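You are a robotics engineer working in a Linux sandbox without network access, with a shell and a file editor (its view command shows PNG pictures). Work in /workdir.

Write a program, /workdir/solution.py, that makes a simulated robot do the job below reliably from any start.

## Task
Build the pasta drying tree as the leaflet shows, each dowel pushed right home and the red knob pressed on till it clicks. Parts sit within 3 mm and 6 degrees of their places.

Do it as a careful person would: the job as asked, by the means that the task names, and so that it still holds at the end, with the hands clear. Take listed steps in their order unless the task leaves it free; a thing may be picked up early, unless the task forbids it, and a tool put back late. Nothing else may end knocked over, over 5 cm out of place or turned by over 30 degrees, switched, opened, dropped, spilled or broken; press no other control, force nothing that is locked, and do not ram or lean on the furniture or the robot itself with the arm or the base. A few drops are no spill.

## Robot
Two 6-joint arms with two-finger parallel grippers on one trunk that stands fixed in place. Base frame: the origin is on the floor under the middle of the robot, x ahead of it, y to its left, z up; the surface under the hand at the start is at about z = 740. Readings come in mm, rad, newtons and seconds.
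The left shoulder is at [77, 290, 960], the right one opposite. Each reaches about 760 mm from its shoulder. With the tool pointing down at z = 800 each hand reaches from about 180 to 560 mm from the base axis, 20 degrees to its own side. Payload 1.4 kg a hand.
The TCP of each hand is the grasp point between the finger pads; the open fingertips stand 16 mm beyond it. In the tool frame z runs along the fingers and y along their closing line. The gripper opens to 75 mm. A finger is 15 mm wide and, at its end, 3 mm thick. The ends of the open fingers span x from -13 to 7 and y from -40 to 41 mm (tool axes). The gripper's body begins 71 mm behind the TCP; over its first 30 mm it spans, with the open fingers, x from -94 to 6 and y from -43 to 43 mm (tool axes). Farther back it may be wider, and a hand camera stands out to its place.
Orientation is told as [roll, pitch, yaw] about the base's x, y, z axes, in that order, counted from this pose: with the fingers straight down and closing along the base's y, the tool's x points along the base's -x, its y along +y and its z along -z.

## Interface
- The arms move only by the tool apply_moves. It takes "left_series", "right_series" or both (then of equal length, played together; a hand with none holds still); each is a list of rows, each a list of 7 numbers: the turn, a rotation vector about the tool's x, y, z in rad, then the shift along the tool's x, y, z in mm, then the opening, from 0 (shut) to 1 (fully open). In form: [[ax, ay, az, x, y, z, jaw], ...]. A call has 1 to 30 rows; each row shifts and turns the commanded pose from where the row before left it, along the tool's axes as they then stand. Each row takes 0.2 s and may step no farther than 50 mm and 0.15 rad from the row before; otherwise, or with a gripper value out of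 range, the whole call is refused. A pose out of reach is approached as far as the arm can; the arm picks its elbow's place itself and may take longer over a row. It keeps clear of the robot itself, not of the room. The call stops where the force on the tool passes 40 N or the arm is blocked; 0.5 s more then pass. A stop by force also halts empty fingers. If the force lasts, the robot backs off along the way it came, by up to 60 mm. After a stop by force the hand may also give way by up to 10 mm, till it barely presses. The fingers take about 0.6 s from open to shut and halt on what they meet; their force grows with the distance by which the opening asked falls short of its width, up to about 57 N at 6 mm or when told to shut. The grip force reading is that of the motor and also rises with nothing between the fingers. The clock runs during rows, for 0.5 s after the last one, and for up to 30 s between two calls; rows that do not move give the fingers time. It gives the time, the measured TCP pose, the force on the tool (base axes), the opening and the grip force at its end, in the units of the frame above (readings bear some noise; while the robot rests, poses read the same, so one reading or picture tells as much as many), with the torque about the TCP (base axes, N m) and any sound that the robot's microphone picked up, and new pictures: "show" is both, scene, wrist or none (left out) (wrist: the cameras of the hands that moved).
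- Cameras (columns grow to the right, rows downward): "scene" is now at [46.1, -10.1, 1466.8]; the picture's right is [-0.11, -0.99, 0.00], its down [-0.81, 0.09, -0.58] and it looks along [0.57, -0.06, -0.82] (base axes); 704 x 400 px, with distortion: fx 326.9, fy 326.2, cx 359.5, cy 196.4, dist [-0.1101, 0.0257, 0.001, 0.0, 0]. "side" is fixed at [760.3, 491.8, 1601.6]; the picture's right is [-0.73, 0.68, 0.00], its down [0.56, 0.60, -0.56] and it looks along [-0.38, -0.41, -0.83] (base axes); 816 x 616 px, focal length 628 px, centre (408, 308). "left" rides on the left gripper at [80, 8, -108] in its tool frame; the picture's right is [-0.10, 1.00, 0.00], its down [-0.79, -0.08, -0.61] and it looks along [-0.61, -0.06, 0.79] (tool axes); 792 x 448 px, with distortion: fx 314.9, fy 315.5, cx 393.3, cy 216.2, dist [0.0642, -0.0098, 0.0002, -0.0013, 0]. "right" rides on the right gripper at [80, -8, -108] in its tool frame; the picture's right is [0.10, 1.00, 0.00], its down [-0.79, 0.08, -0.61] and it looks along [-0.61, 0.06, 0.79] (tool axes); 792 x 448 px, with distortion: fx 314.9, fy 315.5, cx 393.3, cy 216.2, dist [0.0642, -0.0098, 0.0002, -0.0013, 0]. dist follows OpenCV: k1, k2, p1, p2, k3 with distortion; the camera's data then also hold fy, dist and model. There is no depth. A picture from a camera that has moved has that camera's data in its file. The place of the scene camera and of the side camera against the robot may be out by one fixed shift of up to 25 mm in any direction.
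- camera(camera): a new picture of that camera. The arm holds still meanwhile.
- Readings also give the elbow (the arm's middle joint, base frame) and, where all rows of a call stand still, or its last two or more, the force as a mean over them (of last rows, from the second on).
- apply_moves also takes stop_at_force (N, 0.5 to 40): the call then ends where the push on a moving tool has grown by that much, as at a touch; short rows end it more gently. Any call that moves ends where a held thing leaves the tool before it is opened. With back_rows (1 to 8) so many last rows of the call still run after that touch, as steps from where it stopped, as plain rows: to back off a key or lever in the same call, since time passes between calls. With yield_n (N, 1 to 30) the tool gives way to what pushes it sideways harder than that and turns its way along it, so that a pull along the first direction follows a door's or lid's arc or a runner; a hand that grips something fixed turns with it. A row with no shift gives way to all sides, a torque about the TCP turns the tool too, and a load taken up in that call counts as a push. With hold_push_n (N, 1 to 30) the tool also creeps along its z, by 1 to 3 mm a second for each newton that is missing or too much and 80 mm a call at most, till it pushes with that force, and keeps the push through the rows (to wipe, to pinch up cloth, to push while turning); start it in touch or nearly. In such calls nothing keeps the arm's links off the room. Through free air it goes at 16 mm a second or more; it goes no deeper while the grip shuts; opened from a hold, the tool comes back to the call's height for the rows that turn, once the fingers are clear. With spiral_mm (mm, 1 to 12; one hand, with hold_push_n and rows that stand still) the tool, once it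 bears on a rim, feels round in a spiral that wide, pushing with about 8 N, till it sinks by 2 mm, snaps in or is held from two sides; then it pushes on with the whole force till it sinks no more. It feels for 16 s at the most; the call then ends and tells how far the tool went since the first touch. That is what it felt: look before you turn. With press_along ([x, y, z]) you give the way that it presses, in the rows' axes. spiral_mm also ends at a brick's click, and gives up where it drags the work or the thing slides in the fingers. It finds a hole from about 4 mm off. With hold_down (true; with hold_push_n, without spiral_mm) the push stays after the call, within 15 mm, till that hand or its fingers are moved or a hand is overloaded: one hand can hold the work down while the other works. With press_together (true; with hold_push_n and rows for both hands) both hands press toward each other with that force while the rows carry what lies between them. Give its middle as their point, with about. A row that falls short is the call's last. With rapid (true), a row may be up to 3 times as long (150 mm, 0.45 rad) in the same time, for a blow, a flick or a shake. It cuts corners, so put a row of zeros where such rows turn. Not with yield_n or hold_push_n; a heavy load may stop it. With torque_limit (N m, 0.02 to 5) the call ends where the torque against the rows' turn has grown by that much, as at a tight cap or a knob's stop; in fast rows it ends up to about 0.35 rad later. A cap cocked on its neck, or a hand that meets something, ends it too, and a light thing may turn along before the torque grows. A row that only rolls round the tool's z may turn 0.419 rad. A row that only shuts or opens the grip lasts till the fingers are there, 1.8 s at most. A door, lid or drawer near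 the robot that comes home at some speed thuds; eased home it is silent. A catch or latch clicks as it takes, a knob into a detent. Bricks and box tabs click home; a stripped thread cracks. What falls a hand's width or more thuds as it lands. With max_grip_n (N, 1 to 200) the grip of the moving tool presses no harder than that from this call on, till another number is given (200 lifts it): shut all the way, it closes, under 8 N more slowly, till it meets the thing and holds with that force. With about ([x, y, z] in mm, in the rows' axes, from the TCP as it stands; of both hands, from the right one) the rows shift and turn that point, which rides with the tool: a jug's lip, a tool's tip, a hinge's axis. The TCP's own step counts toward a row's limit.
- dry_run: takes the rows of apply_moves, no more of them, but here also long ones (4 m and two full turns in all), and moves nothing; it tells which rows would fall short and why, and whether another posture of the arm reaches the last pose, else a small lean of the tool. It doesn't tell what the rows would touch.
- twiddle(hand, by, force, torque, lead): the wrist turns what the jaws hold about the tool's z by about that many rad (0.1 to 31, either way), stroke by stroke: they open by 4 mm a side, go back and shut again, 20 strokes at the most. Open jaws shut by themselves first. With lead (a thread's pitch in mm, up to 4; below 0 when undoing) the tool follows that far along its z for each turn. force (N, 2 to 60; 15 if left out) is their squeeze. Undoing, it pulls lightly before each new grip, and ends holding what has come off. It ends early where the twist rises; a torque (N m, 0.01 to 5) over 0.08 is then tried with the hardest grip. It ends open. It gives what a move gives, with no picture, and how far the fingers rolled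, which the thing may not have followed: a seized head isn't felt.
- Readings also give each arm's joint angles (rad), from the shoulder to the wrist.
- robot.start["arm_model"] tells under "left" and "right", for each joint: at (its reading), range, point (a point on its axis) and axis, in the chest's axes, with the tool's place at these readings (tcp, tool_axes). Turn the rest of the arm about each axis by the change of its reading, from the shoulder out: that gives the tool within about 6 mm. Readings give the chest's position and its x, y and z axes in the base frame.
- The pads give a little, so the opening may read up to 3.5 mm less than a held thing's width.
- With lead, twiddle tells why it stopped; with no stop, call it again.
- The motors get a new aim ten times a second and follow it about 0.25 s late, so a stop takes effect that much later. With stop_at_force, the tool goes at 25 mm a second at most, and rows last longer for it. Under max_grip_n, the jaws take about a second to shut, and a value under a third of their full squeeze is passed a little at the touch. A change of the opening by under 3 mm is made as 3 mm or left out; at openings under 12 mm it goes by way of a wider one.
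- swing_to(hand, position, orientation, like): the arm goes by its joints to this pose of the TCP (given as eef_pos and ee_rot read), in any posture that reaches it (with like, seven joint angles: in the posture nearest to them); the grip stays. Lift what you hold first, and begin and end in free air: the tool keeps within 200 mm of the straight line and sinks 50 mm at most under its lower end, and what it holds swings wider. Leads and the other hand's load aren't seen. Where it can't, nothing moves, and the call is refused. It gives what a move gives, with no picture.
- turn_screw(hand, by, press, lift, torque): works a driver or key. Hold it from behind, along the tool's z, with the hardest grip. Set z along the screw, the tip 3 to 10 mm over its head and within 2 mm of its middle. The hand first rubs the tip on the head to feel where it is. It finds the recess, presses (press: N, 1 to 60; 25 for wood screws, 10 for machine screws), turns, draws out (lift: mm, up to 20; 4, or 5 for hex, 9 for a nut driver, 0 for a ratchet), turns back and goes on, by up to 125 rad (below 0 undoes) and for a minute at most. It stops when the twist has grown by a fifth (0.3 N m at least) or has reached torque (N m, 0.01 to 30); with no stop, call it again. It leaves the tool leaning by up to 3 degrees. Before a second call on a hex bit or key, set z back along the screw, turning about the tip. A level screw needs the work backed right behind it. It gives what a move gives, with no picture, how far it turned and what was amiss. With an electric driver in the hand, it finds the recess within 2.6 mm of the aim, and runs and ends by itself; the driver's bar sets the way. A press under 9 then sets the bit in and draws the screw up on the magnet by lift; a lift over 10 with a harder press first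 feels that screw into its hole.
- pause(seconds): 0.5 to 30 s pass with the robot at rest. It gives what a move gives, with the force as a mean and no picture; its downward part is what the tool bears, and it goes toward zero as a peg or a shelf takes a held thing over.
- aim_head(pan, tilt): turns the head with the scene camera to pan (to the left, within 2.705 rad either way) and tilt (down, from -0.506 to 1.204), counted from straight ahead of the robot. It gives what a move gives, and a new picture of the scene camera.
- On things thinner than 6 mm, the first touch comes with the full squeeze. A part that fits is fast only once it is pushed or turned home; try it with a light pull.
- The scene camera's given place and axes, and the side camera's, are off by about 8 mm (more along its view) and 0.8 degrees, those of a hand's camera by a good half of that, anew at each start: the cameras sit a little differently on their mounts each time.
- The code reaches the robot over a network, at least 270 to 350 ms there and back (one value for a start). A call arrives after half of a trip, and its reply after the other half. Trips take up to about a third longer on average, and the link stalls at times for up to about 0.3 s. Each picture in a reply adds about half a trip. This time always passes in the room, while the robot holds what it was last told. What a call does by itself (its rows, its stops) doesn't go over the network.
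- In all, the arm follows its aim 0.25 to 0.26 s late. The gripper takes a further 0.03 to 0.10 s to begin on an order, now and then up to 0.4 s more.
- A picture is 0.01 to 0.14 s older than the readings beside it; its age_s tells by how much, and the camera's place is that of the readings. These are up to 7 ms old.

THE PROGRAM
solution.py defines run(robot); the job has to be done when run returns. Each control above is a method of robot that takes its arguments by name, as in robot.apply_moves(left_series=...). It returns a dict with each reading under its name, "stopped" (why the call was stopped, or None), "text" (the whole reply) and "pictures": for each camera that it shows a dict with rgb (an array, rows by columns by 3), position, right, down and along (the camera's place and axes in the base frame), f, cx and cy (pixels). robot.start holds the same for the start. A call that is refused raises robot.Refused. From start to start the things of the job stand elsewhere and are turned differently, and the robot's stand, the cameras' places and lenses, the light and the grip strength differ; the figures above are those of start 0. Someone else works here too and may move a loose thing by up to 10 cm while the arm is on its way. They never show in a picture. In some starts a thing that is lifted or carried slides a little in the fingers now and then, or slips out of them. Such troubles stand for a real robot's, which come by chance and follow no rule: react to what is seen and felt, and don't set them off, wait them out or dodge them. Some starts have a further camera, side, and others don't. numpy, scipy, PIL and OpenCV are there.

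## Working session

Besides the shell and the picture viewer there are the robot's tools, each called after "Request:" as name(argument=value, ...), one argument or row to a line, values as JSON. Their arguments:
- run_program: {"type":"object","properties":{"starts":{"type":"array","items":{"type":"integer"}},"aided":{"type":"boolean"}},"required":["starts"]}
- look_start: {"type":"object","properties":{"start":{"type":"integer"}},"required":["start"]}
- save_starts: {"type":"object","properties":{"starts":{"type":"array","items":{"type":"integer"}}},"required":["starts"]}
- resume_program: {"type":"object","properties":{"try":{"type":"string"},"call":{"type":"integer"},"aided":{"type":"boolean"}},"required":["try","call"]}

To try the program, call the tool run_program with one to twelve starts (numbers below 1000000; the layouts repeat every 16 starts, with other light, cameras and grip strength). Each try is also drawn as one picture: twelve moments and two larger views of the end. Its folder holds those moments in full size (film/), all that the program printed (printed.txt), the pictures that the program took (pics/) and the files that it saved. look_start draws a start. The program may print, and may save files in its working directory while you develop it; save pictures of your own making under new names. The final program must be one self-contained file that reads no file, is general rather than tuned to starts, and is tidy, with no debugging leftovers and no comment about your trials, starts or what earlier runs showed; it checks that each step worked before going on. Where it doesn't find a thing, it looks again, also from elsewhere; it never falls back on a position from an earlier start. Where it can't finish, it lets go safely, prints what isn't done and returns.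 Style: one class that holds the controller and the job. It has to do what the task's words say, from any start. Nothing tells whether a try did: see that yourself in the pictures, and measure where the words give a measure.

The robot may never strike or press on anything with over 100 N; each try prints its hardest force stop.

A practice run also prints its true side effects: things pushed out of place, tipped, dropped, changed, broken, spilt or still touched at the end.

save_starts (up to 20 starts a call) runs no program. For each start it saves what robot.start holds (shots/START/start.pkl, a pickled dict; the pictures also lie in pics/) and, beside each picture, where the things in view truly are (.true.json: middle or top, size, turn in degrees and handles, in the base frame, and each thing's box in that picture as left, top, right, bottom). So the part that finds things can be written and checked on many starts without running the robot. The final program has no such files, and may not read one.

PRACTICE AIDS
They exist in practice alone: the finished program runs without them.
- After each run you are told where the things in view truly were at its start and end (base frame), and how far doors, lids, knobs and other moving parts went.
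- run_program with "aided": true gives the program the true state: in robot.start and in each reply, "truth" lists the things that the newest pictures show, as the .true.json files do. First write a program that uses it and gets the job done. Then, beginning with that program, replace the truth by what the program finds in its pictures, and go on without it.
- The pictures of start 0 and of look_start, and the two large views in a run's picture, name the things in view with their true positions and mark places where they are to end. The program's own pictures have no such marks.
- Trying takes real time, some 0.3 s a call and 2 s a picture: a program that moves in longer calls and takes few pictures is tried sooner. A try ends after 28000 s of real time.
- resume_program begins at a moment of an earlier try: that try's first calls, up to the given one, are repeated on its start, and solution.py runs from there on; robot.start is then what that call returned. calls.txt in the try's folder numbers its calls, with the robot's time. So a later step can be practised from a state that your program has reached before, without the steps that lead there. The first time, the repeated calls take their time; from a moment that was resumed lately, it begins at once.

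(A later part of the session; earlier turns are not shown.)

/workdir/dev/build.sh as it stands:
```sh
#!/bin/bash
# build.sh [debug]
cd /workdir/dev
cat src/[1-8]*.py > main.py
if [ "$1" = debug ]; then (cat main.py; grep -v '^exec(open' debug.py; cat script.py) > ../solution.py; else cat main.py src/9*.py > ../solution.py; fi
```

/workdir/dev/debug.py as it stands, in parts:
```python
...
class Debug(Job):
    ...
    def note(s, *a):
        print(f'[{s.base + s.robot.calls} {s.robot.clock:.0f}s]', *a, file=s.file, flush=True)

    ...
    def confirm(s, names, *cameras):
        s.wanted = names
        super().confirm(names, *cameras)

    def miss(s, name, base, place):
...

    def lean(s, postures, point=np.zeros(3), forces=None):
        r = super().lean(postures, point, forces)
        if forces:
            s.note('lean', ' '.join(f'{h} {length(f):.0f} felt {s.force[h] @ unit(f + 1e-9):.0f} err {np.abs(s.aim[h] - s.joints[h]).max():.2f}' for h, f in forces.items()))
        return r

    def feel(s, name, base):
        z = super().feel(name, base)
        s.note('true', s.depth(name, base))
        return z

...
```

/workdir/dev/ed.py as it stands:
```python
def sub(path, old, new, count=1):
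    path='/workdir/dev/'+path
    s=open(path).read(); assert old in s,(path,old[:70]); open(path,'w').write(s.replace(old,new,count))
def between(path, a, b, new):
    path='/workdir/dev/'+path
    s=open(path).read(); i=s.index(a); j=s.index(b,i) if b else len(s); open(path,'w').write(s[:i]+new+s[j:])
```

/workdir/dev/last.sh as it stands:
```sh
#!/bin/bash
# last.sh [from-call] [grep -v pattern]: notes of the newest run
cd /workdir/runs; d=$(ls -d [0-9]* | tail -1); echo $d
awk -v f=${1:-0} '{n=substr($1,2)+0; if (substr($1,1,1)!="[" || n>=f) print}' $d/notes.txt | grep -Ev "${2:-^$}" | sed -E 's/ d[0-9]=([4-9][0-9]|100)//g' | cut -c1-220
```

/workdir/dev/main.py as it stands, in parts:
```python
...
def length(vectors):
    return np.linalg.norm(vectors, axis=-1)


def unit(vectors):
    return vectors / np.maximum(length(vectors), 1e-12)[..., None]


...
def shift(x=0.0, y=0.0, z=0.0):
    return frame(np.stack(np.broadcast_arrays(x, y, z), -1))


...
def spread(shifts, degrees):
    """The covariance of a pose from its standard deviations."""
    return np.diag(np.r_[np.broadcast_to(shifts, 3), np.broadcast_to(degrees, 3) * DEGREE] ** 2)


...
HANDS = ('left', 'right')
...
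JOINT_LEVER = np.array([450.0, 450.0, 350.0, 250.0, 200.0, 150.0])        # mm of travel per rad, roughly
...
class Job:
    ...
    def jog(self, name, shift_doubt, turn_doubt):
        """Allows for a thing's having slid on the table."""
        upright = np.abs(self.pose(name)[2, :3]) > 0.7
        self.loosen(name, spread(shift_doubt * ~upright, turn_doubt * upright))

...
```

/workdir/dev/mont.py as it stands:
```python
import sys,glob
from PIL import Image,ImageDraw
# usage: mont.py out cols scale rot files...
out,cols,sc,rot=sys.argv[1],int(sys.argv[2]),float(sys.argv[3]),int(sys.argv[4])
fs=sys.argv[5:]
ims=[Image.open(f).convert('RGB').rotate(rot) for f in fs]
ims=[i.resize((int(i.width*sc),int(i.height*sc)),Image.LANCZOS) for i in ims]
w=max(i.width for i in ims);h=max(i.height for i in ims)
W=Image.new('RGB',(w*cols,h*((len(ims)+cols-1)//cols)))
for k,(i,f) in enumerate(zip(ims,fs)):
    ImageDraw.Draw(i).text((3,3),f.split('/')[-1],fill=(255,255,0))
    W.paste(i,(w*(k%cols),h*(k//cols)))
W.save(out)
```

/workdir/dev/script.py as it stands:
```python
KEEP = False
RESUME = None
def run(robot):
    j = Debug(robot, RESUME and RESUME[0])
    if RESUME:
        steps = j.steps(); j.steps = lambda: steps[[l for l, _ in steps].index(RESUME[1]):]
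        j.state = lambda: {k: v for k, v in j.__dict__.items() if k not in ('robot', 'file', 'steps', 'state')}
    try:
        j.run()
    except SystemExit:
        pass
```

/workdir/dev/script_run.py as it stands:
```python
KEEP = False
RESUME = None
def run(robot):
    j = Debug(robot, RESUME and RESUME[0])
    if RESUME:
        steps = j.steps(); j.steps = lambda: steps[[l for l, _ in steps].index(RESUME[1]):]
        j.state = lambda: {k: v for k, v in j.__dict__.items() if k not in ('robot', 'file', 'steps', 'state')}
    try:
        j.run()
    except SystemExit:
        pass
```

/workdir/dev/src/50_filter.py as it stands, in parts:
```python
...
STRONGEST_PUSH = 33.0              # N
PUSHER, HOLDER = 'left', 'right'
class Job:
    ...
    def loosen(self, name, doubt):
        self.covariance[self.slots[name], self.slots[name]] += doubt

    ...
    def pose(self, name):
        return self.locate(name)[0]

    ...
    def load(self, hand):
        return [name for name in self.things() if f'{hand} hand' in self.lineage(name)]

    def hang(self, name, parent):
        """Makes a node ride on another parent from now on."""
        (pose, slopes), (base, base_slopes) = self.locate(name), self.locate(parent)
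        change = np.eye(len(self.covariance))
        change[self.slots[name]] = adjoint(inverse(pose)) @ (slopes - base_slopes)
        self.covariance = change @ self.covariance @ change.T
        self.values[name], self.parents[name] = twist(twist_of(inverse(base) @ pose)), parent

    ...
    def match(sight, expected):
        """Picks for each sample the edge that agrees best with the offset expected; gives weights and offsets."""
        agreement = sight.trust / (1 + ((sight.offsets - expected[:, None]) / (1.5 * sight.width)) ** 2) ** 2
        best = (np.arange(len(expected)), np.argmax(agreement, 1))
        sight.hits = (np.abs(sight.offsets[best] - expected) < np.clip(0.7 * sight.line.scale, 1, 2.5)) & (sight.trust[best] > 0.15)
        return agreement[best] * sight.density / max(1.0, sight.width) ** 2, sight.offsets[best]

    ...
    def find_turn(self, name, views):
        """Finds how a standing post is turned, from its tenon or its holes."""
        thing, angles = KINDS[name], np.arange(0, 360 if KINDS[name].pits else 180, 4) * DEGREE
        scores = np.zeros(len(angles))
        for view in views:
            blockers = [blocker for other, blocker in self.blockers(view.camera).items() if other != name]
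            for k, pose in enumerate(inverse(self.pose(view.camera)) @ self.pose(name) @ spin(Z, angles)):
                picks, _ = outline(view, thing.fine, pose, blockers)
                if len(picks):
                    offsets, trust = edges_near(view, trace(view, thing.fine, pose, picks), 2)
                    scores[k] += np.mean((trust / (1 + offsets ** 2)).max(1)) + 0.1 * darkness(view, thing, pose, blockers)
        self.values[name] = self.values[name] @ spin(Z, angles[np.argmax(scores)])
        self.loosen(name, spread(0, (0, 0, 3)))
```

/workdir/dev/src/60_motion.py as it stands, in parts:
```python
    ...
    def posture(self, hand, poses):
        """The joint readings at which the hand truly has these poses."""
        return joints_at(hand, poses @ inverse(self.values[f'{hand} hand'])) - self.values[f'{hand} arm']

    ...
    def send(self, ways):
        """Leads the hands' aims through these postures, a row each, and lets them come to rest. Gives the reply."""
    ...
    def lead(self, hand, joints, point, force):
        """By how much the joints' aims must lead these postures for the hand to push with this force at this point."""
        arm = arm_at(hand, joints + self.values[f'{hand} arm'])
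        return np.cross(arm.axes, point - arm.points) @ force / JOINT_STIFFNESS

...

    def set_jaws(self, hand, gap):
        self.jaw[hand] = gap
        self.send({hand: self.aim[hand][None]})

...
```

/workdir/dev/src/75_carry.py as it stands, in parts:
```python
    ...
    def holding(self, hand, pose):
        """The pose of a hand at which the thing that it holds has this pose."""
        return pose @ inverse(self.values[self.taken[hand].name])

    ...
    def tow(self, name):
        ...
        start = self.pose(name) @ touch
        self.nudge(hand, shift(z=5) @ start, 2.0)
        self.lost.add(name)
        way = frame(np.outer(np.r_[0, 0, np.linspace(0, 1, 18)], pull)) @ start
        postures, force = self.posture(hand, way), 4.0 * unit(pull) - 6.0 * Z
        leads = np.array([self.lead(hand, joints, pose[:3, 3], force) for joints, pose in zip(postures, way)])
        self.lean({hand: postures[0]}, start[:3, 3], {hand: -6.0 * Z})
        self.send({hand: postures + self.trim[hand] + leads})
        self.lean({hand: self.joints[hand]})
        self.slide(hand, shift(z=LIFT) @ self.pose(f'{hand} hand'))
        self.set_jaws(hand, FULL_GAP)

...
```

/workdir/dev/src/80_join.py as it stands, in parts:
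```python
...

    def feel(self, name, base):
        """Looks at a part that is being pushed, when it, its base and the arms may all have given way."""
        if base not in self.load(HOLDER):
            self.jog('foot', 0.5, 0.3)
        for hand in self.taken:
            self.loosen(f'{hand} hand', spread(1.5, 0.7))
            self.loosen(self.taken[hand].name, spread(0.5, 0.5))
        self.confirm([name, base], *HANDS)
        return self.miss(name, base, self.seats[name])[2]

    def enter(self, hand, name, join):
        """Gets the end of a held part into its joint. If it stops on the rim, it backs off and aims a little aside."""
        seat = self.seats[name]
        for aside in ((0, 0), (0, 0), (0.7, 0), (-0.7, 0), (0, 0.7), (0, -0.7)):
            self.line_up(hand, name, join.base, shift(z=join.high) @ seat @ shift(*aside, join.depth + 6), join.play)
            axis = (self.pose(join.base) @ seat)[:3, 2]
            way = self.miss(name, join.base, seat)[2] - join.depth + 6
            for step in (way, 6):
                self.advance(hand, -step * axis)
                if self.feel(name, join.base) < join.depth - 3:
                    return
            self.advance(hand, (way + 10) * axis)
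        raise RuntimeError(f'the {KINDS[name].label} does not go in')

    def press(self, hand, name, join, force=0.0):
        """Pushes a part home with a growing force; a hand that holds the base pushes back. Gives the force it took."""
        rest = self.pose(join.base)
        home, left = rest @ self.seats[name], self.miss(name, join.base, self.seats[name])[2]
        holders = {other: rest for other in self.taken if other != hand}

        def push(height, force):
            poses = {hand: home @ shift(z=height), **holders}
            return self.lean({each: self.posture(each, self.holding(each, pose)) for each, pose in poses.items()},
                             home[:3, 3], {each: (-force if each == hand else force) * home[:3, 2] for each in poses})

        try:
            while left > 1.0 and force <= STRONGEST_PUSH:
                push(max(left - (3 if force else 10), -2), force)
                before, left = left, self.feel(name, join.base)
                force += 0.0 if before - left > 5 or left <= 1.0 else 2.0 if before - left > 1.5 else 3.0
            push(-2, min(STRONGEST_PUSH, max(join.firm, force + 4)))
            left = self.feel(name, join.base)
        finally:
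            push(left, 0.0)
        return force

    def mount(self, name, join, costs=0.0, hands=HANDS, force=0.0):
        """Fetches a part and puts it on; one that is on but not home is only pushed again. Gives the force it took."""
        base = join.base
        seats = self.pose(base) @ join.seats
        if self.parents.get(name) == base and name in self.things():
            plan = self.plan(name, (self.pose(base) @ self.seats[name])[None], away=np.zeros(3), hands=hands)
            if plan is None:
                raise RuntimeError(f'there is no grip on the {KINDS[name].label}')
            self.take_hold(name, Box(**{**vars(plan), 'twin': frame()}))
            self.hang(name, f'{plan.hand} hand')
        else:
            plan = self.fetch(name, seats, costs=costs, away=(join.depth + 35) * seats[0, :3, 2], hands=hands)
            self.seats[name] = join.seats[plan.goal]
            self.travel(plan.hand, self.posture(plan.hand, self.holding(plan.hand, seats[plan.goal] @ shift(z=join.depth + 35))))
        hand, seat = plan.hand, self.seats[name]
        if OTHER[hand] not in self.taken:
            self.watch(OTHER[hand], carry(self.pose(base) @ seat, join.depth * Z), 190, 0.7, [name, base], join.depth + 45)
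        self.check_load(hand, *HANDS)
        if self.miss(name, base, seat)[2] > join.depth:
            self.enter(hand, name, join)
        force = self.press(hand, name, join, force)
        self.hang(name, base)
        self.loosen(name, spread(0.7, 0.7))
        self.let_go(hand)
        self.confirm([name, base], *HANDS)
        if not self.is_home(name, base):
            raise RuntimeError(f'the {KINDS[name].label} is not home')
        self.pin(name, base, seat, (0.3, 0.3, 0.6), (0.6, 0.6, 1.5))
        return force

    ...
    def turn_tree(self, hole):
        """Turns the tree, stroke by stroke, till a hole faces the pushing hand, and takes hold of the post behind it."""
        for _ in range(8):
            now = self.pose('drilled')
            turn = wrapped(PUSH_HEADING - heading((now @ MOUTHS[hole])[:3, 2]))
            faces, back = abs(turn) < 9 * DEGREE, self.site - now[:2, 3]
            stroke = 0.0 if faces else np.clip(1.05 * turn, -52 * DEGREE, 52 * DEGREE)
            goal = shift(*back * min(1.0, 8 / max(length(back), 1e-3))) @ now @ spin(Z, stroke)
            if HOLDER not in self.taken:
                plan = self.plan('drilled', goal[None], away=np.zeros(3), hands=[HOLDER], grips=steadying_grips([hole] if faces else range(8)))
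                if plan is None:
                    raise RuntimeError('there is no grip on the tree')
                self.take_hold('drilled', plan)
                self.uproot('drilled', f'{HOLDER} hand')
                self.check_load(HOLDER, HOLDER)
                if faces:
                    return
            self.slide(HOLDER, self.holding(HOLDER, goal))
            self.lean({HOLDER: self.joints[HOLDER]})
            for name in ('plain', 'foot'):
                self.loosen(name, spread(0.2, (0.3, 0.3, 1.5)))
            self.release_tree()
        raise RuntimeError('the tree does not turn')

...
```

```bash
cd /workdir/dev; sed -i 's/360 if KINDS\[name\].pits else 180/360 if len(KINDS[name].pits) else 180/' src/50_filter.py; ./last.sh 33 '^ |Trace|Value' | cut -c1-130
```

```text
028_start1
[36 74s] see r cross=90 foot=55 knob=50 
[36 74s] GRIP cross right p0 [  0. -46.  23.] cost 1.7
[38 77s] see r cross=60 foot=42 
[40 80s] see r cross=46 foot=44 
[45 87s] gap 49.7
[48 91s] see r cross=43 foot=43 
[53 104s] see lr cross=47 drilled=88 foot=94 knob=87 plain=48 
[53 104s] miss cross [ 7.2  1.7 70.2] [-0.9 -1.8  0.3]
[56 108s] see lr cross=48 drilled=89 foot=94 plain=47 
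[56 108s] miss cross [ 3.9 -1.9 -0.4] [-0.7 -0.8 -0.2]
[59 112s] see lr cross=54 drilled=88 foot=96 plain=50 
[59 112s] miss cross [-0.5 -0.9  2.4] [-0.5 -0.2 -0. ]
[59 112s] miss cross [-0.5 -0.9 49.4] [-0.5 -0.2 -0. ]
[62 116s] see lr cross=50 drilled=91 foot=93 plain=45 
[62 116s] miss cross [ 0.  -1.2 38.5] [-0.1  0.4  0.1]
[62 116s] true [ 0.  1. 26.] z[778.0, 810.0] yaw0.0 tilt1
[65 119s] see lr cross=50 drilled=88 foot=50 plain=48 
[65 119s] miss cross [-0.4 -0.7 28.6] [ 0.3  0.8 -0. ]
[65 119s] true [ 0.  0. 15.] z[767.0, 800.0] yaw0.0 tilt1
[66 122s] lean right 0 felt -1 err 0.02
[68 122s] see lr cross=80 drilled=87 foot=92 plain=46 
[68 122s] miss cross [-0.1 -0.3 20.8] [0.5 0.5 0.2]
[68 122s] true [0. 0. 8.] z[759.0, 792.0] yaw1.0 tilt1
[69 126s] lean right 0 felt -2 err 0.01
[71 126s] see lr cross=44 drilled=86 foot=89 plain=46 
[71 126s] miss cross [-0.2 -0.  13. ] [0.8 0.2 0.1]
[71 126s] true [0. 0. 0.] z[751.0, 785.0] yaw0.0 tilt1
[72 129s] lean right 0 felt -0 err 0.01
[74 129s] see lr cross=76 drilled=86 foot=89 plain=50 
[74 129s] miss cross [-0.3 -0.1  5.9] [0.6 0.  0.1]
[74 129s] true [ 1.  0. -7.] z[744.0, 778.0] yaw0.0 tilt1
[75 132s] lean right 0 felt -2 err 0.01
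[77 132s] see lr cross=77 drilled=88 foot=93 plain=48 
[77 132s] miss cross [-0.3  0.   1.8] [ 0.6 -0.1 -0. ]
[77 132s] true [  1.   0. -11.] z[740.0, 774.0] yaw0.0 tilt1
[78 135s] lean right 2 felt -1 err 0.01
[80 135s] see lr cross=50 drilled=86 foot=87 plain=46 
[80 135s] miss cross [-0.1 -0.5 -0.1] [-0.2 -0.1  0.2]
[80 135s] true [  0.   0. -13.] z[740.0, 770.0] yaw0.0 tilt0
[81 139s] lean right 8 felt -7 err 0.04
[83 139s] see lr cross=49 drilled=83 foot=89 plain=49 
[83 139s] miss cross [ 0.  -0.3 -0. ] [-0.1 -0.1  0.3]
[83 139s] true [  0.   0. -13.] z[740.0, 770.0] yaw0.0 tilt0
[84 142s] lean right 0 felt -1 err 0.02
[88 146s] see lr cross=78 drilled=85 foot=92 knob=78 plain=48 
[88 146s] miss cross [-0.2 -0.5  0.1] [-0.1  0.1  0.2]
[88 146s] DONE the cross bar True 111s real
[88 146s] STEP the plain post
[88 146s] CHECKPOINT the plain post
[91 156s] see r cross=77 drilled=67 knob=55 plain=52 
[91 156s] see r plain=92 
[91 156s] GRIP plain right p8 [ 0.  0. 68.] cost 0.5
[94 166s] see r cross=87 drilled=76 plain=96 
[96 168s] see r cross=83 drilled=76 plain=97 
[99 174s] gap 39.2
[101 176s] see r cross=88 knob=36 plain=70 
[105 188s] see lr cross=82 drilled=68 foot=93 knob=92 plain=75 
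[105 188s] miss plain [ 1.7  1.4 57. ] [ 0.9 -0.5 -0.6]
[108 192s] see lr cross=69 drilled=69 foot=93 knob=87 plain=77 
[108 192s] miss plain [ 4.5 -1.1 -2.4] [-0.1 -0.4  0.5]
[111 196s] see lr cross=76 drilled=69 foot=92 knob=78 plain=76 
[111 196s] miss plain [ 0.   0.1 -0.5] [-0.1 -0.1 -0.1]
[111 196s] miss plain [ 0.   0.1 31.5] [-0.1 -0.1 -0.1]
[114 199s] see lr cross=73 drilled=69 foot=95 knob=84 plain=82 
[114 199s] miss plain [-0.1  0.3 19.9] [-0.1 -0.2 -0.1]
[114 199s] true [ 0. -1. 81.] z[789.0, 910.0] yaw-180.0 tilt0
[115 203s] lean right 0 felt -0 err 0.01
[117 203s] see lr cross=71 drilled=70 foot=95 knob=92 plain=76 
[117 203s] miss plain [-0.2  0.2 11.6] [ 0.  -0.3 -0.1]
[117 203s] true [ 0.  0. 73.] z[781.0, 902.0] yaw-180.0 tilt0
[118 206s] lean right 0 felt -0 err 0.01
[120 206s] see lr cross=69 drilled=67 foot=94 knob=88 plain=71 
[120 206s] miss plain [-0.2 -0.   4.3] [ 0.1 -0.4 -0.1]
[120 206s] true [ 0.  0. 66.] z[773.0, 894.0] yaw-180.0 tilt0
[121 209s] lean right 0 felt 1 err 0.01
[123 209s] see lr cross=69 drilled=66 foot=95 knob=88 plain=71 
[123 209s] miss plain [-0.2 -0.   1. ] [ 0.1 -0.3 -0.1]
[123 209s] true [ 0.  0. 63.] z[770.0, 891.0] yaw-180.0 tilt0
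[124 212s] lean right 8 felt -9 err 0.05
[126 212s] see lr cross=69 drilled=66 foot=95 knob=91 plain=85 
[126 212s] miss plain [-0.2 -0.1  0.9] [-0.  -0.1 -0.2]
[126 212s] true [ 0.  0. 63.] z[770.0, 891.0] yaw-180.0 tilt0
[127 216s] lean right 0 felt -1 err 0.01
[131 220s] see lr cross=68 drilled=67 foot=95 knob=90 plain=79 
[131 220s] miss plain [-0.1 -0.1  0.9] [-0.  -0.1 -0.1]
[131 220s] DONE the plain post True 88s real
[131 220s] STEP the drilled post
[131 220s] CHECKPOINT the drilled post
[134 228s] see r drilled=75 knob=27 MISSED knob
```

```bash
cd /workdir/dev; cat > rs.sh <<'E'
#!/bin/bash
# rs.sh RUN CALL LABEL : build for resuming; without arguments a whole run
cd /workdir/dev; cp script_run.py script.py
[ -n "$1" ] && sed -i "s|^RESUME = None|RESUME = ('$1/state_$(printf %04d $2).pkl', '$3')|" script.py
./build.sh debug
E
chmod +x rs.sh; sed -i 's/np.clip(0.7 \* sight.line.scale, 1, 2.5)/np.clip(0.9 * sight.line.scale, 1, 3)/' src/50_filter.py; ./rs.sh 028_start1 131 'the drilled post'; grep -n "^RESUME" ../solution.py
```

```text
1744:RESUME = ('028_start1/state_0131.pkl', 'the drilled post')
```

Request:
resume_program(
  try="028_start1",
  call=131,
  aided=true,
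)

```text
start 1: the program ran to its end; ended at 427 s after 130 calls; force stops 0; side effects: dt head is still touched; picture: runs/029_start1/film.png
truly, at the start (base frame, mm): pegged foot bar middle [466.0, 67.0, 768.0], turned -33.0 degrees; cross bar middle [467.0, -266.0, 755.0], turned -76.0 degrees; plain post middle [271.0, -322.0, 800.0], turned 74.0 degrees; drilled post middle [354.0, -466.0, 828.0], turned 68.0 degrees; dowel middle [291.0, 371.0, 761.0], turned -91.0 degrees; dowel middle [331.0, 371.0, 761.0], turned -91.0 degrees; dowel middle [371.0, 370.0, 761.0], turned -91.0 degrees; dowel middle [411.0, 370.0, 761.0], turned -91.0 degrees; dowel middle [451.0, 369.0, 761.0], turned -91.0 degrees; dowel middle [491.0, 369.0, 761.0], turned -91.0 degrees; dowel middle [531.0, 368.0, 761.0], turned -91.0 degrees; dowel middle [571.0, 368.0, 761.0], turned -91.0 degrees; top knob middle [452.0, -373.0, 758.0], turned 156.0 degrees; dowel rest middle [431.0, 370.0, 751.0], turned -91.0 degrees
truly, at the end (base frame, mm): pegged foot bar middle [396.0, -57.0, 768.0], turned 9.0 degrees; cross bar middle [396.0, -57.0, 755.0], turned 9.0 degrees; plain post middle [396.0, -57.0, 831.0], turned -169.0 degrees; drilled post middle [396.0, -57.0, 954.0], turned -168.0 degrees; dowel middle [379.0, 25.0, 909.0], turned 102.0 degrees; dowel middle [332.0, 371.0, 761.0], turned -91.0 degrees; dowel middle [372.0, 370.0, 761.0], turned -91.0 degrees; dowel middle [412.0, 370.0, 761.0], turned -91.0 degrees; dowel middle [452.0, 370.0, 761.0], turned -91.0 degrees; dowel middle [492.0, 369.0, 761.0], turned -91.0 degrees; dowel middle [532.0, 369.0, 761.0], turned -91.0 degrees; dowel middle [572.0, 368.0, 761.0], turned -91.0 degrees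; top knob middle [452.0, -373.0, 758.0], turned 156.0 degrees; dowel rest middle [432.0, 370.0, 751.0], turned -91.0 degrees; leaflet middle [746.0, 248.0, 873.0], turned -90.0 degrees
= super().attempt(label, step)
  File "solution.py", line 1595, in attempt
    step()
    ~~~~^^
  File "solution.py", line 1534, in add_dowel
    self.dowel_force = self.mount(self.filled[hole], join, costs, [PUSHER], max(3.0, self.dowel_force - 8))
                       ~~~~~~~~~~^^^^^^^^^^^^^^^^^^^^^^^^^^^^^^^^^^^^^^^^^^^^^^^^^^^^^^^^^^^^^^^^^^^^^^^^^^
  File "solution.py", line 1473, in mount
    raise RuntimeError(f'the {KINDS[name].label} is not home')
RuntimeError: the dowel is not home
```

```bash
cd /workdir/dev; ./last.sh 131 '^ |Trace|Value' | cut -c1-150
```

```text
029_start1
[131 0s] STEP the drilled post
[131 0s] CHECKPOINT the drilled post
[134 227s] see r drilled=74 knob=28 MISSED knob
[134 227s] see r drilled=84 
[134 227s] GRIP drilled right p24 [  1.   1. 138.] cost 0.4
[137 237s] see r drilled=97 
[139 240s] see r drilled=87 
[142 245s] gap 40.0
[145 248s] see r drilled=87 
[149 261s] see lr cross=71 d1=25 drilled=70 foot=100 knob=100 plain=81 MISSED dowel 1
[149 261s] miss drilled [ 1.7  2.7 58.2] [ 0.6 -0.4 -0.9]
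[152 266s] see lr cross=83 drilled=81 foot=78 knob=100 plain=89 
[152 266s] miss drilled [ 4.   0.5 -1.8] [ 0.4 -0.5 -0.2]
[155 270s] see lr cross=92 drilled=83 foot=100 knob=100 plain=72 
[155 270s] miss drilled [ 0.5 -0.4 -0.5] [-0.2 -0.5  0.1]
[155 270s] miss drilled [ 0.5 -0.4 27.5] [-0.2 -0.5  0.1]
[158 273s] see lr cross=92 drilled=65 foot=100 knob=100 plain=84 
[158 273s] miss drilled [-0.1  0.2 18.7] [-0.2 -0.   0. ]
[158 273s] true [ -1.   0. 141.] z[884.0, 1061.0] yaw0.0 tilt0
[159 276s] lean right 0 felt 1 err 0.02
[161 276s] see lr cross=83 drilled=60 foot=84 knob=100 plain=75 
[161 276s] miss drilled [0.  0.3 6.5] [-0.  -0.2 -0. ]
[161 276s] true [ -1.   1. 129.] z[872.0, 1049.0] yaw0.0 tilt0
[162 280s] lean right 0 felt 1 err 0.01
[164 280s] see lr cross=85 drilled=61 foot=80 knob=100 plain=60 
[164 280s] miss drilled [ 0.   0.2 -0.1] [-0.1  0.2  0. ]
[164 280s] true [ -1.   0. 123.] z[865.0, 1042.0] yaw0.0 tilt0
[165 284s] lean right 8 felt -6 err 0.04
[167 284s] see lr cross=80 drilled=89 foot=94 knob=100 plain=90 
[167 284s] miss drilled [ 0.1  0.2 -0.2] [-0.1  0.1 -0.1]
[167 284s] true [ -1.   1. 123.] z[865.0, 1042.0] yaw0.0 tilt0
[168 287s] lean right 0 felt -3 err 0.01
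[172 292s] see lr cross=89 drilled=88 foot=100 knob=100 plain=96 
[172 292s] miss drilled [-0.3  0.3  1.1] [-0.2 -0.1 -0.2]
[172 292s] DONE the drilled post True 112s real
[172 292s] STEP dowel 1
[172 292s] CHECKPOINT dowel 1
[174 299s] see l d1=7 d2=10 MISSED dowel 1 dowel 2
[174 299s] GRIP drilled right p60 [  4.   0. 160.] cost 0.7
[178 307s] see r drilled=81 
[180 310s] see r drilled=78 
[183 315s] gap 39.6
[184 315s] see r drilled=91 
[189 324s] see r drilled=70 
[189 324s] GRIP drilled right p68 [ 3.  3. 55.] cost 0.9
[192 330s] see r drilled=96 plain=100 
[194 332s] see r drilled=91 plain=100 
[198 339s] gap 40.0
[199 339s] see r d5=36 drilled=96 plain=80 
[199 339s] GRIP dowel 6 left p35@138 cost 5.0
[201 344s] see l d1=6 MISSED dowel 1
[203 347s] see l d1=1 MISSED dowel 1
[208 355s] gap 8.6
[210 357s] see l d1=0 MISSED dowel 1
[214 368s] see lr cross=91 drilled=85 foot=99 plain=41 
[214 368s] miss dowel 6 [-0.1  1.6 66.2] [ 0.   0.1 -1.6]
[217 372s] see lr cross=100 drilled=84 foot=95 plain=39 
[217 372s] miss dowel 6 [ 0.5 -1.2 -0.8] [-0.4 -0.2 -0.3]
[220 375s] see lr cross=100 drilled=90 foot=93 plain=52 
[220 375s] miss dowel 6 [-1.5  0.3  0.5] [0.3 0.2 0.3]
[223 379s] see lr cross=100 drilled=94 foot=93 plain=44 
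[223 379s] miss dowel 6 [-0.1  1.6 -0.3] [ 0.2 -0.1  0.2]
[226 382s] see lr cross=100 drilled=92 foot=91 plain=45 
[226 382s] miss dowel 6 [-0.8 -0.6 -0.8] [-0.2  0.1  0.1]
[226 382s] miss dowel 6 [ 0.4 -0.6 35.2] [-0.2  0.1  0.1]
[229 386s] see lr cross=100 drilled=96 foot=90 plain=49 
[229 386s] miss dowel 6 [ 0.6  0.1 25.9] [-0.1  0.3  0.2]
[229 386s] true r 110.4 tilt 16 post [396.0, -57.0, 954.0] 0
[230 389s] lean left 3 felt -3 err 0.03 right 3 felt -3 err 0.04
[232 389s] see lr cross=100 drilled=96 foot=91 plain=38 
[232 389s] miss dowel 6 [ 0.6  0.5 21.8] [-0.1 -0.3  0.2]
[232 389s] true r 106.1 tilt 15 post [395.0, -57.0, 954.0] 0
[233 393s] lean left 5 felt -8 err 0.07 right 5 felt -6 err 0.07
[235 393s] see lr cross=100 drilled=91 foot=91 plain=33 
[235 393s] miss dowel 6 [ 0.7  1.  21.3] [ 0.  -0.2  0.3]
[235 393s] true r 107.1 tilt 16 post [396.0, -58.0, 954.0] 0
[236 396s] lean left 8 felt -10 err 0.12 right 8 felt -8 err 0.11
[238 396s] see lr cross=100 drilled=97 foot=93 plain=35 
[238 396s] miss dowel 6 [ 0.7  1.1 21.3] [ 0.3 -0.2  0.5]
[238 396s] true r 107.1 tilt 16 post [396.0, -58.0, 954.0] 0
[239 400s] lean left 11 felt -13 err 0.15 right 11 felt -11 err 0.15
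[241 400s] see lr cross=100 drilled=97 foot=92 plain=40 
[241 400s] miss dowel 6 [ 0.7  1.1 21.1] [ 0.4 -0.1  0.5]
[241 400s] true r 107.1 tilt 16 post [396.0, -58.0, 954.0] 0
[242 403s] lean left 14 felt -12 err 0.18 right 14 felt -14 err 0.19
[244 403s] see lr cross=100 drilled=91 foot=92 plain=33 
[244 403s] miss dowel 6 [ 0.9  1.1 16.6] [ 0.  -0.7 -0. ]
[244 403s] true r 102.0 tilt 15 post [396.0, -57.0, 954.0] 0
[245 406s] lean left 16 felt -14 err 0.19 right 16 felt -15 err 0.22
[247 406s] see lr cross=100 drilled=97 foot=90 plain=37 
[247 406s] miss dowel 6 [0.8 0.6 9.3] [-0.3 -0.9 -0.2]
[247 406s] true r 93.9 tilt 15 post [396.0, -57.0, 954.0] 0
[248 410s] lean left 16 felt -14 err 0.21 right 16 felt -15 err 0.22
[250 410s] see lr cross=100 drilled=94 foot=89 plain=34 
[250 410s] miss dowel 6 [0.7 0.4 1.6] [-0.4 -0.7 -0.5]
[250 410s] true r 86.7 tilt 15 post [396.0, -57.0, 954.0] 0
[251 413s] lean left 16 felt -16 err 0.21 right 16 felt -16 err 0.22
[253 413s] see lr cross=100 drilled=95 foot=90 plain=45 
[253 413s] miss dowel 6 [ 0.8  0.4 -1. ] [-0.3 -0.5 -0.4]
[253 413s] true r 83.7 tilt 15 post [396.0, -57.0, 954.0] 0
[254 417s] lean left 20 felt -22 err 0.28 right 20 felt -20 err 0.28
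[256 417s] see lr cross=100 drilled=95 foot=81 plain=32 
[256 417s] miss dowel 6 [ 0.7  0.5 -1.3] [-0.  -0.2  0.2]
[256 417s] true r 83.7 tilt 15 post [396.0, -57.0, 953.0] 0
[257 422s] lean left 0 felt 0 err 0.01 right 0 felt -0 err 0.02
[261 426s] see lr cross=100 d1=9 d2=4 d3=5 d4=18 d5=2 d7=2 d8=10 drilled=85 foot=71 plain=69 MISSED dowel 1 dowel 4 dowel 2 dowel 3 dowel 7 dowel 8 do
[261 426s] miss dowel 6 [-0.5 -0.2  6.3] [0.  0.3 0.7]
RuntimeError: the dowel is not home
```

```bash
cd /workdir/runs/029_start1; grep -E "^\[(174|201|261|256) " notes.txt | cut -c1-200; ls fit_0174* fit_0261*; python3 ../../dev/mont.py /tmp/m.png 2 0.55 0 fit_0174_left1.jpg fit_0256_left2.jpg fit_0261_left1.jpg fit_0261_right2.jpg
```

```text
[174 299s] see l d1=7 d2=10 d3=69 d4=74 d5=94 d6=94 d7=88 d8=74 MISSED dowel 1 dowel 2
[174 299s] GRIP drilled right p60 [  4.   0. 160.] cost 0.7
[201 344s] see l d1=6 d2=82 d3=87 d4=85 d5=87 d6=85 d7=85 d8=82 MISSED dowel 1
[256 417s] see lr cross=100 d2=100 d3=90 d4=71 d5=46 d6=100 d7=74 d8=50 drilled=95 foot=81 plain=32 
[256 417s] miss dowel 6 [ 0.7  0.5 -1.3] [-0.  -0.2  0.2]
[256 417s] true r 83.7 tilt 15 post [396.0, -57.0, 953.0] 0
[261 426s] see lr cross=100 d1=9 d2=4 d3=5 d4=18 d5=2 d6=47 d7=2 d8=10 drilled=85 foot=71 plain=69 MISSED dowel 1 dowel 4 dowel 2 dowel 3 dowel 7 dowel 8 dowel 5
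[261 426s] miss dowel 6 [-0.5 -0.2  6.3] [0.  0.3 0.7]
[261 426s] Traceback (most recent call last):
fit_0174_left1.jpg
fit_0174_left2.jpg
fit_0261_left1.jpg
fit_0261_left2.jpg
fit_0261_right1.jpg
fit_0261_right2.jpg
fit_0261_right3.jpg
```

View /tmp/m.png

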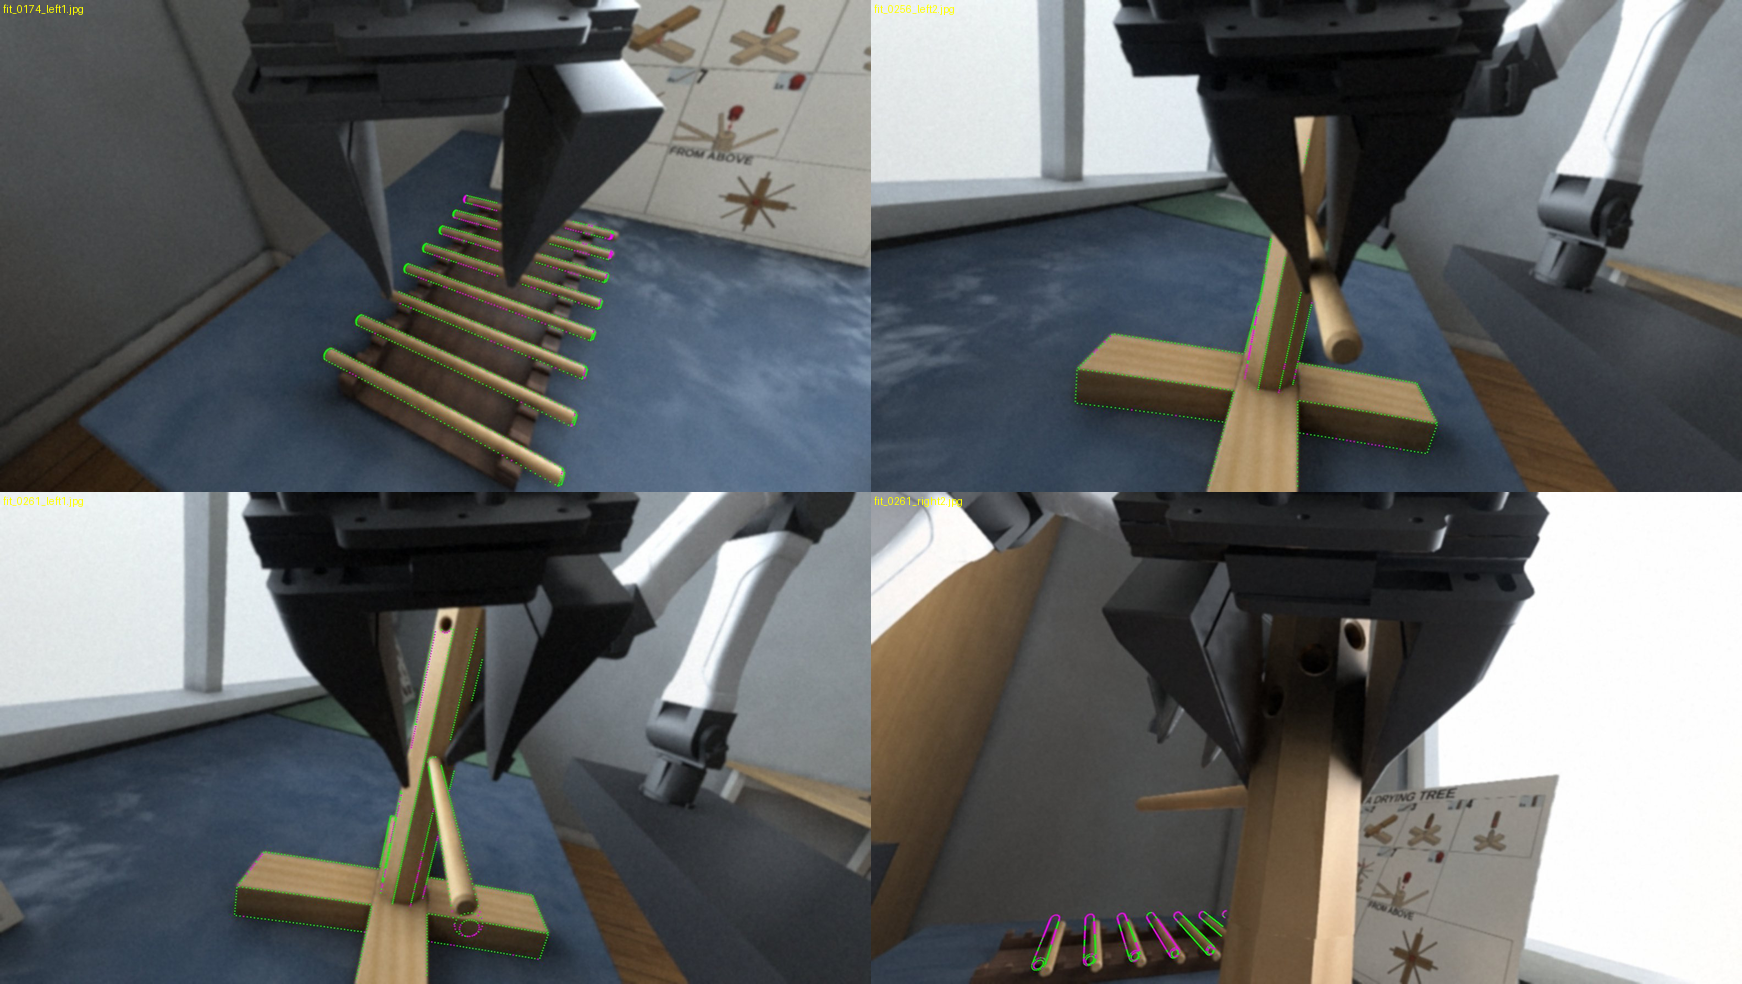

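```bash
cd /workdir/dev; python3 - <<'E'
from ed import *
between('src/80_join.py',"    def feel(","    def enter(",'''    def feel(self, name, base):
        """Looks at a part that is being pushed, when it and its base may have given way. Gives how far it is from home."""
        if base not in self.load(HOLDER):
            self.jog('foot', 0.5, 0.3)
        for hand in self.taken:
            self.loosen(f'{hand} hand', spread(1.5, 0.7))
            self.loosen(self.taken[hand].name, spread(0.5, 0.5))
        self.confirm([name, base], *HANDS)
        return self.miss(name, base, self.seats[name])[2]

''')
between('src/80_join.py',"    def press(","    def mount(",'''    def press(self, hand, name, join, force):
        """Pushes a part home with a growing force; a hand that holds the base pushes back. Gives the force it took."""
        rest = self.pose(join.base)
        home, left = rest @ self.seats[name], self.miss(name, join.base, self.seats[name])[2]
        forces = {each: -home[:3, 2] if each == hand else home[:3, 2] for each in self.taken}

        def postures(height):
            return {each: self.posture(each, self.holding(each, home @ shift(z=height) if each == hand else rest)) for each in forces}

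        while left > 1.0 and force <= STRONGEST_PUSH:
            self.lean(postures(max(left - 14, -3)), home[:3, 3], {each: force * way for each, way in forces.items()})
            before, left = left, self.feel(name, join.base)
            force += 0.0 if before - left > 5 or left <= 1.0 else 2.0 if before - left > 1.5 else 3.0
        pressed, firm = postures(-2), min(STRONGEST_PUSH, max(join.firm, force + 4))
        self.hang(name, join.base)
        self.lean(pressed, home[:3, 3], {each: firm * way for each, way in forces.items()})
        self.relax()
        return force

''')
sub('src/80_join.py','''        self.hang(name, base)
        self.loosen(name, spread(0.7, 0.7))
''','''        self.loosen(name, spread(1.0, 1.0))
''')
sub('src/80_join.py',"self.lean({HOLDER: self.joints[HOLDER]})","self.relax()")
sub('src/80_join.py',"max(3.0, self.dowel_force - 8)","max(6.0, self.dowel_force - 2)")
sub('src/75_carry.py',"self.lean({hand: self.joints[hand]})","self.relax()")
between('src/60_motion.py',"    def lean(","    def set_jaws(",'''    def lean(self, postures, point, forces):
        """Makes hands push from these postures with these forces; they get there in step, and bend a little."""
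        aims = {hand: joints + self.trim[hand] + self.lead(hand, joints, point, forces[hand]) for hand, joints in postures.items()}
        ways = {hand: length((aim - self.aim[hand]) * JOINT_LEVER) for hand, aim in aims.items()}
        for hand, way in ways.items():
            self.loosen(f'{hand} hand', spread(0.03 * way, 0.01 * way))
        if max(ways.values()) > 1:
            self.send({hand: np.linspace(self.aim[hand], aim, 3 + int(max(ways.values()) / 8))[1:] for hand, aim in aims.items()})

    def relax(self):
        """Lets both hands stop pushing where they are."""
        self.lean(self.joints.copy(), np.zeros(3), dict.fromkeys(HANDS, np.zeros(3)))

''')
between('debug.py',"    def lean(","    def feel(",'''    def lean(s, postures, point, forces):
        super().lean(postures, point, forces)
        if any(length(f) for f in forces.values()):
            s.note('lean', ' '.join(f'{h} {length(f):.0f} felt {s.force[h] @ unit(f + 1e-9):.0f} err {np.abs(s.aim[h] - s.joints[h]).max():.2f}' for h, f in forces.items()))

''')
E
./rs.sh 029_start1 172 'dowel 1'
```

```text
(no output)
```

```bash
cd /workdir/dev; python3 - <<'E'
from ed import *
between('src/60_motion.py',"    def relax(","    def set_jaws(",'''    def relax(self):
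        """Lets the hands stop pushing where they are."""
        busy = [hand for hand in HANDS if hand in self.taken or np.abs(self.aim[hand] - self.joints[hand]).max() > 0.03]
        self.lean({hand: self.joints[hand] for hand in busy}, np.zeros(3), dict.fromkeys(busy, np.zeros(3)))

''')
sub('src/60_motion.py',"if max(ways.values()) > 1:","if max(ways.values(), default=0) > 1:")
E
./rs.sh 029_start1 172 'dowel 1'; sed -n '1p;131,133p;171,173p;$p' ../runs/029_start1/calls.txt
```

```text
1 2.1 s apply_moves
131 220.6 s camera
132 222.9 s apply_moves
133 227.2 s apply_moves
171 292.1 s camera
172 292.6 s camera
173 298.9 s apply_moves
261 427.0 s camera
```

Request:
resume_program(
  try="029_start1",
  call=172,
  aided=true,
)

```text
start 1: the program ran to its end; ended at 512 s after 129 calls; force stops 0; side effects: dt head is still touched; picture: runs/030_start1/film.png
truly, at the start (base frame, mm): pegged foot bar middle [466.0, 67.0, 768.0], turned -33.0 degrees; cross bar middle [467.0, -266.0, 755.0], turned -76.0 degrees; plain post middle [271.0, -322.0, 800.0], turned 74.0 degrees; drilled post middle [354.0, -466.0, 828.0], turned 68.0 degrees; dowel middle [291.0, 371.0, 761.0], turned -91.0 degrees; dowel middle [331.0, 371.0, 761.0], turned -91.0 degrees; dowel middle [371.0, 370.0, 761.0], turned -91.0 degrees; dowel middle [411.0, 370.0, 761.0], turned -91.0 degrees; dowel middle [451.0, 369.0, 761.0], turned -91.0 degrees; dowel middle [491.0, 369.0, 761.0], turned -91.0 degrees; dowel middle [531.0, 368.0, 761.0], turned -91.0 degrees; dowel middle [571.0, 368.0, 761.0], turned -91.0 degrees; top knob middle [452.0, -373.0, 758.0], turned 156.0 degrees; dowel rest middle [431.0, 370.0, 751.0], turned -91.0 degrees
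truly, at the end (base frame, mm): pegged foot bar middle [390.0, -49.0, 768.0], turned -28.0 degrees; cross bar middle [390.0, -49.0, 755.0], turned -28.0 degrees; plain post middle [391.0, -49.0, 831.0], turned 150.0 degrees; drilled post middle [390.0, -50.0, 954.0], turned 149.0 degrees; dowel middle [433.0, 23.0, 909.0], turned 60.0 degrees; dowel middle [369.0, 32.0, 923.0], turned 105.0 degrees; dowel middle [371.0, 370.0, 761.0], turned -91.0 degrees; dowel middle [411.0, 370.0, 761.0], turned -91.0 degrees; dowel middle [451.0, 369.0, 761.0], turned -91.0 degrees; dowel middle [491.0, 369.0, 761.0], turned -91.0 degrees; dowel middle [531.0, 368.0, 761.0], turned -91.0 degrees; dowel middle [571.0, 368.0, 761.0], turned -91.0 degrees; top knob middle [452.0, -373.0, 758.0], turned 156.0 degrees; dowel rest middle [431.0, 370.0, 751.0], turned -91.0 degrees; leaflet middle [746.0, 248.0, 873.0], turned -90.0 degrees
= super().attempt(label, step)
  File "solution.py", line 1598, in attempt
    step()
    ~~~~^^
  File "solution.py", line 1537, in add_dowel
    self.dowel_force = self.mount(self.filled[hole], join, costs, [PUSHER], max(6.0, self.dowel_force - 2))
                       ~~~~~~~~~~^^^^^^^^^^^^^^^^^^^^^^^^^^^^^^^^^^^^^^^^^^^^^^^^^^^^^^^^^^^^^^^^^^^^^^^^^^
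  File "solution.py", line 1476, in mount
    raise RuntimeError(f'the {KINDS[name].label} is not home')
RuntimeError: the dowel is not home
```

```bash
cd /workdir/dev; ./last.sh 205 '^ |Trace|Value' | cut -c1-150
```

```text
030_start1
[207 353s] gap 8.6
[209 356s] see l d1=1 MISSED dowel 1
[213 367s] see lr cross=89 d5=38 drilled=93 foot=86 plain=59 
[213 367s] miss dowel 6 [ 2.7  1.9 68.6] [ 0.3 -0.  -0.9]
[216 371s] see lr cross=100 drilled=92 foot=99 plain=38 
[216 371s] miss dowel 6 [1.6 0.9 2.3] [-0.1 -0.1  0.2]
[219 374s] see lr cross=100 drilled=93 foot=93 plain=50 
[219 374s] miss dowel 6 [-1.2 -0.2 -0.5] [ 0.2 -0.1  0.1]
[222 378s] see lr cross=100 drilled=93 foot=96 plain=59 
[222 378s] miss dowel 6 [ 0.5 -0.6  0.6] [ 0.2 -0.   0.1]
[222 378s] miss dowel 6 [ 1.6 -0.5 36.6] [ 0.2 -0.   0.1]
[225 382s] see lr cross=100 d5=37 drilled=92 foot=93 plain=55 
[225 382s] miss dowel 6 [ 0.6  0.4 24.1] [ 0.3  0.2 -0. ]
[225 382s] true r 108.3 tilt 15 post [396.0, -57.0, 954.0] 0
[226 386s] lean right 6 felt -7 err 0.08 left 6 felt -10 err 0.10
[228 386s] see lr cross=100 drilled=92 foot=67 plain=51 
[228 386s] miss dowel 6 [ 0.5  0.8 20.7] [0.9 0.7 0.6]
[228 386s] true r 106.3 tilt 15 post [397.0, -58.0, 954.0] 1
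[229 390s] lean right 8 felt -9 err 0.11 left 8 felt -13 err 0.16
[231 390s] see lr cross=100 drilled=93 foot=91 plain=45 
[231 390s] miss dowel 6 [ 0.2  0.9 19.5] [1.2 1.2 0.3]
[231 390s] true r 106.5 tilt 15 post [398.0, -60.0, 954.0] 1
[232 393s] lean right 11 felt -12 err 0.15 left 11 felt -13 err 0.18
[234 393s] see lr cross=100 drilled=92 foot=78 plain=49 
[234 393s] miss dowel 6 [-0.1  0.9 13.5] [1.3 0.7 0. ]
[234 393s] true r 99.5 tilt 15 post [398.0, -59.0, 954.0] 1
[235 396s] lean right 11 felt -13 err 0.16 left 11 felt -13 err 0.18
[237 396s] see lr cross=100 drilled=93 foot=94 plain=41 
[237 396s] miss dowel 6 [-0.2  0.9  7.9] [ 1.   0.6 -1. ]
[237 396s] true r 94.1 tilt 14 post [398.0, -59.0, 954.0] 1
[238 400s] lean right 11 felt -13 err 0.15 left 11 felt -14 err 0.17
[240 400s] see lr cross=100 drilled=93 foot=80 plain=47 
[240 400s] miss dowel 6 [-0.2  1.   7. ] [ 1.2  0.7 -1.2]
[240 400s] true r 93.2 tilt 14 post [398.0, -59.0, 954.0] 1
[241 403s] lean right 14 felt -14 err 0.19 left 14 felt -14 err 0.20
[243 403s] see lr cross=100 d5=38 drilled=93 foot=94 plain=55 
[243 403s] miss dowel 6 [ 0.2  0.6 -1.2] [ 0.6  0.3 -1.3]
[243 403s] true r 84.9 tilt 14 post [397.0, -58.0, 954.0] 0
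[244 407s] lean right 18 felt -18 err 0.25 left 18 felt -18 err 0.24
[249 414s] see lr cross=100 drilled=88 foot=62 plain=61 
[249 414s] miss dowel 6 [ 0.   0.5 -1.1] [ 0.4  0.4 -1.8]
[249 414s] DONE dowel 1 True 260s real
[249 414s] STEP dowel 2
[249 414s] CHECKPOINT dowel 2
[251 421s] see l d1=3 d2=22 MISSED dowel 1 dowel 2
[256 434s] see r drilled=81 
[256 434s] GRIP drilled right p68 [-0.  5. 70.] cost 0.4
[260 443s] see r drilled=96 
[262 446s] see r drilled=95 
[265 451s] gap 40.0
[266 451s] see r drilled=74 
[266 451s] GRIP dowel 5 left p40@128 cost 4.9
[268 456s] see l d1=19 MISSED dowel 1
[270 459s] see l d1=8 MISSED dowel 1
[274 466s] gap 8.6
[276 468s] see l d1=1 MISSED dowel 1
[280 479s] see lr cross=84 d6=38 drilled=83 foot=88 plain=80 
[280 479s] miss dowel 5 [ 1.5 -0.2 65.5] [-0.1  0.  -1.1]
[283 484s] see lr cross=86 drilled=84 foot=84 plain=79 
[283 484s] miss dowel 5 [ 1.9 -0.2  1.5] [-0.1 -0.3 -0.3]
[286 487s] see lr cross=83 drilled=91 foot=79 plain=78 
[286 487s] miss dowel 5 [ 0.4 -0.7 -0.4] [-0.2  0.   0.1]
[286 487s] miss dowel 5 [ 1.3 -0.7 35.6] [-0.2  0.   0.1]
[289 491s] see lr cross=85 drilled=75 foot=88 plain=82 
[289 491s] miss dowel 5 [ 0.4 -0.4 24.5] [-0.1  0.2  0.4]
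[289 491s] true r 110.4 tilt 30 post [391.0, -50.0, 954.0] 0
[290 495s] lean right 12 felt -8 err 0.14 left 12 felt -7 err 0.13
[292 495s] see lr cross=53 drilled=45 foot=18 plain=88 MISSED foot
[292 495s] miss dowel 5 [0.9 0.8 4.9] [-0.6 -0.8  1.4]
[292 495s] true r 87.8 tilt 30 post [389.0, -47.0, 955.0] 0
[293 500s] lean right 12 felt -12 err 0.17 left 12 felt -15 err 0.15
[295 500s] see lr cross=94 d6=23 drilled=83 foot=49 plain=74 MISSED dowel 6
[295 500s] miss dowel 5 [ 0.6  0.1 -3. ] [ 0.5 -0.   0.3]
[295 500s] true r 84.6 tilt 29 post [391.0, -50.0, 954.0] 0
[296 504s] lean right 16 felt -14 err 0.22 left 16 felt -16 err 0.21
[301 511s] see lr cross=94 d6=15 drilled=61 foot=80 plain=74 MISSED dowel 6
[301 511s] miss dowel 5 [ 0.7  0.9 -3.4] [ 1.2 -0.9  0.1]
RuntimeError: the dowel is not home
```

```bash
cd /workdir/runs/030_start1; ls fit_0295* fit_0301*|tr '\n' ' '; python3 ../../dev/mont.py /tmp/m.png 2 0.55 0 fit_0289_left1.jpg fit_0289_right1.jpg fit_0301_left1.jpg fit_0301_right1.jpg
```

```text
fit_0295_left1.jpg fit_0295_left2.jpg fit_0295_left3.jpg fit_0295_left4.jpg fit_0295_right1.jpg fit_0295_right2.jpg fit_0295_right3.jpg fit_0295_right4.jpg fit_0301_left1.jpg fit_0301_left2.jpg fit_0301_right1.jpg fit_0301_right2.jpg fit_0301_right3.jpg fit_0301_right4.jpg 
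```

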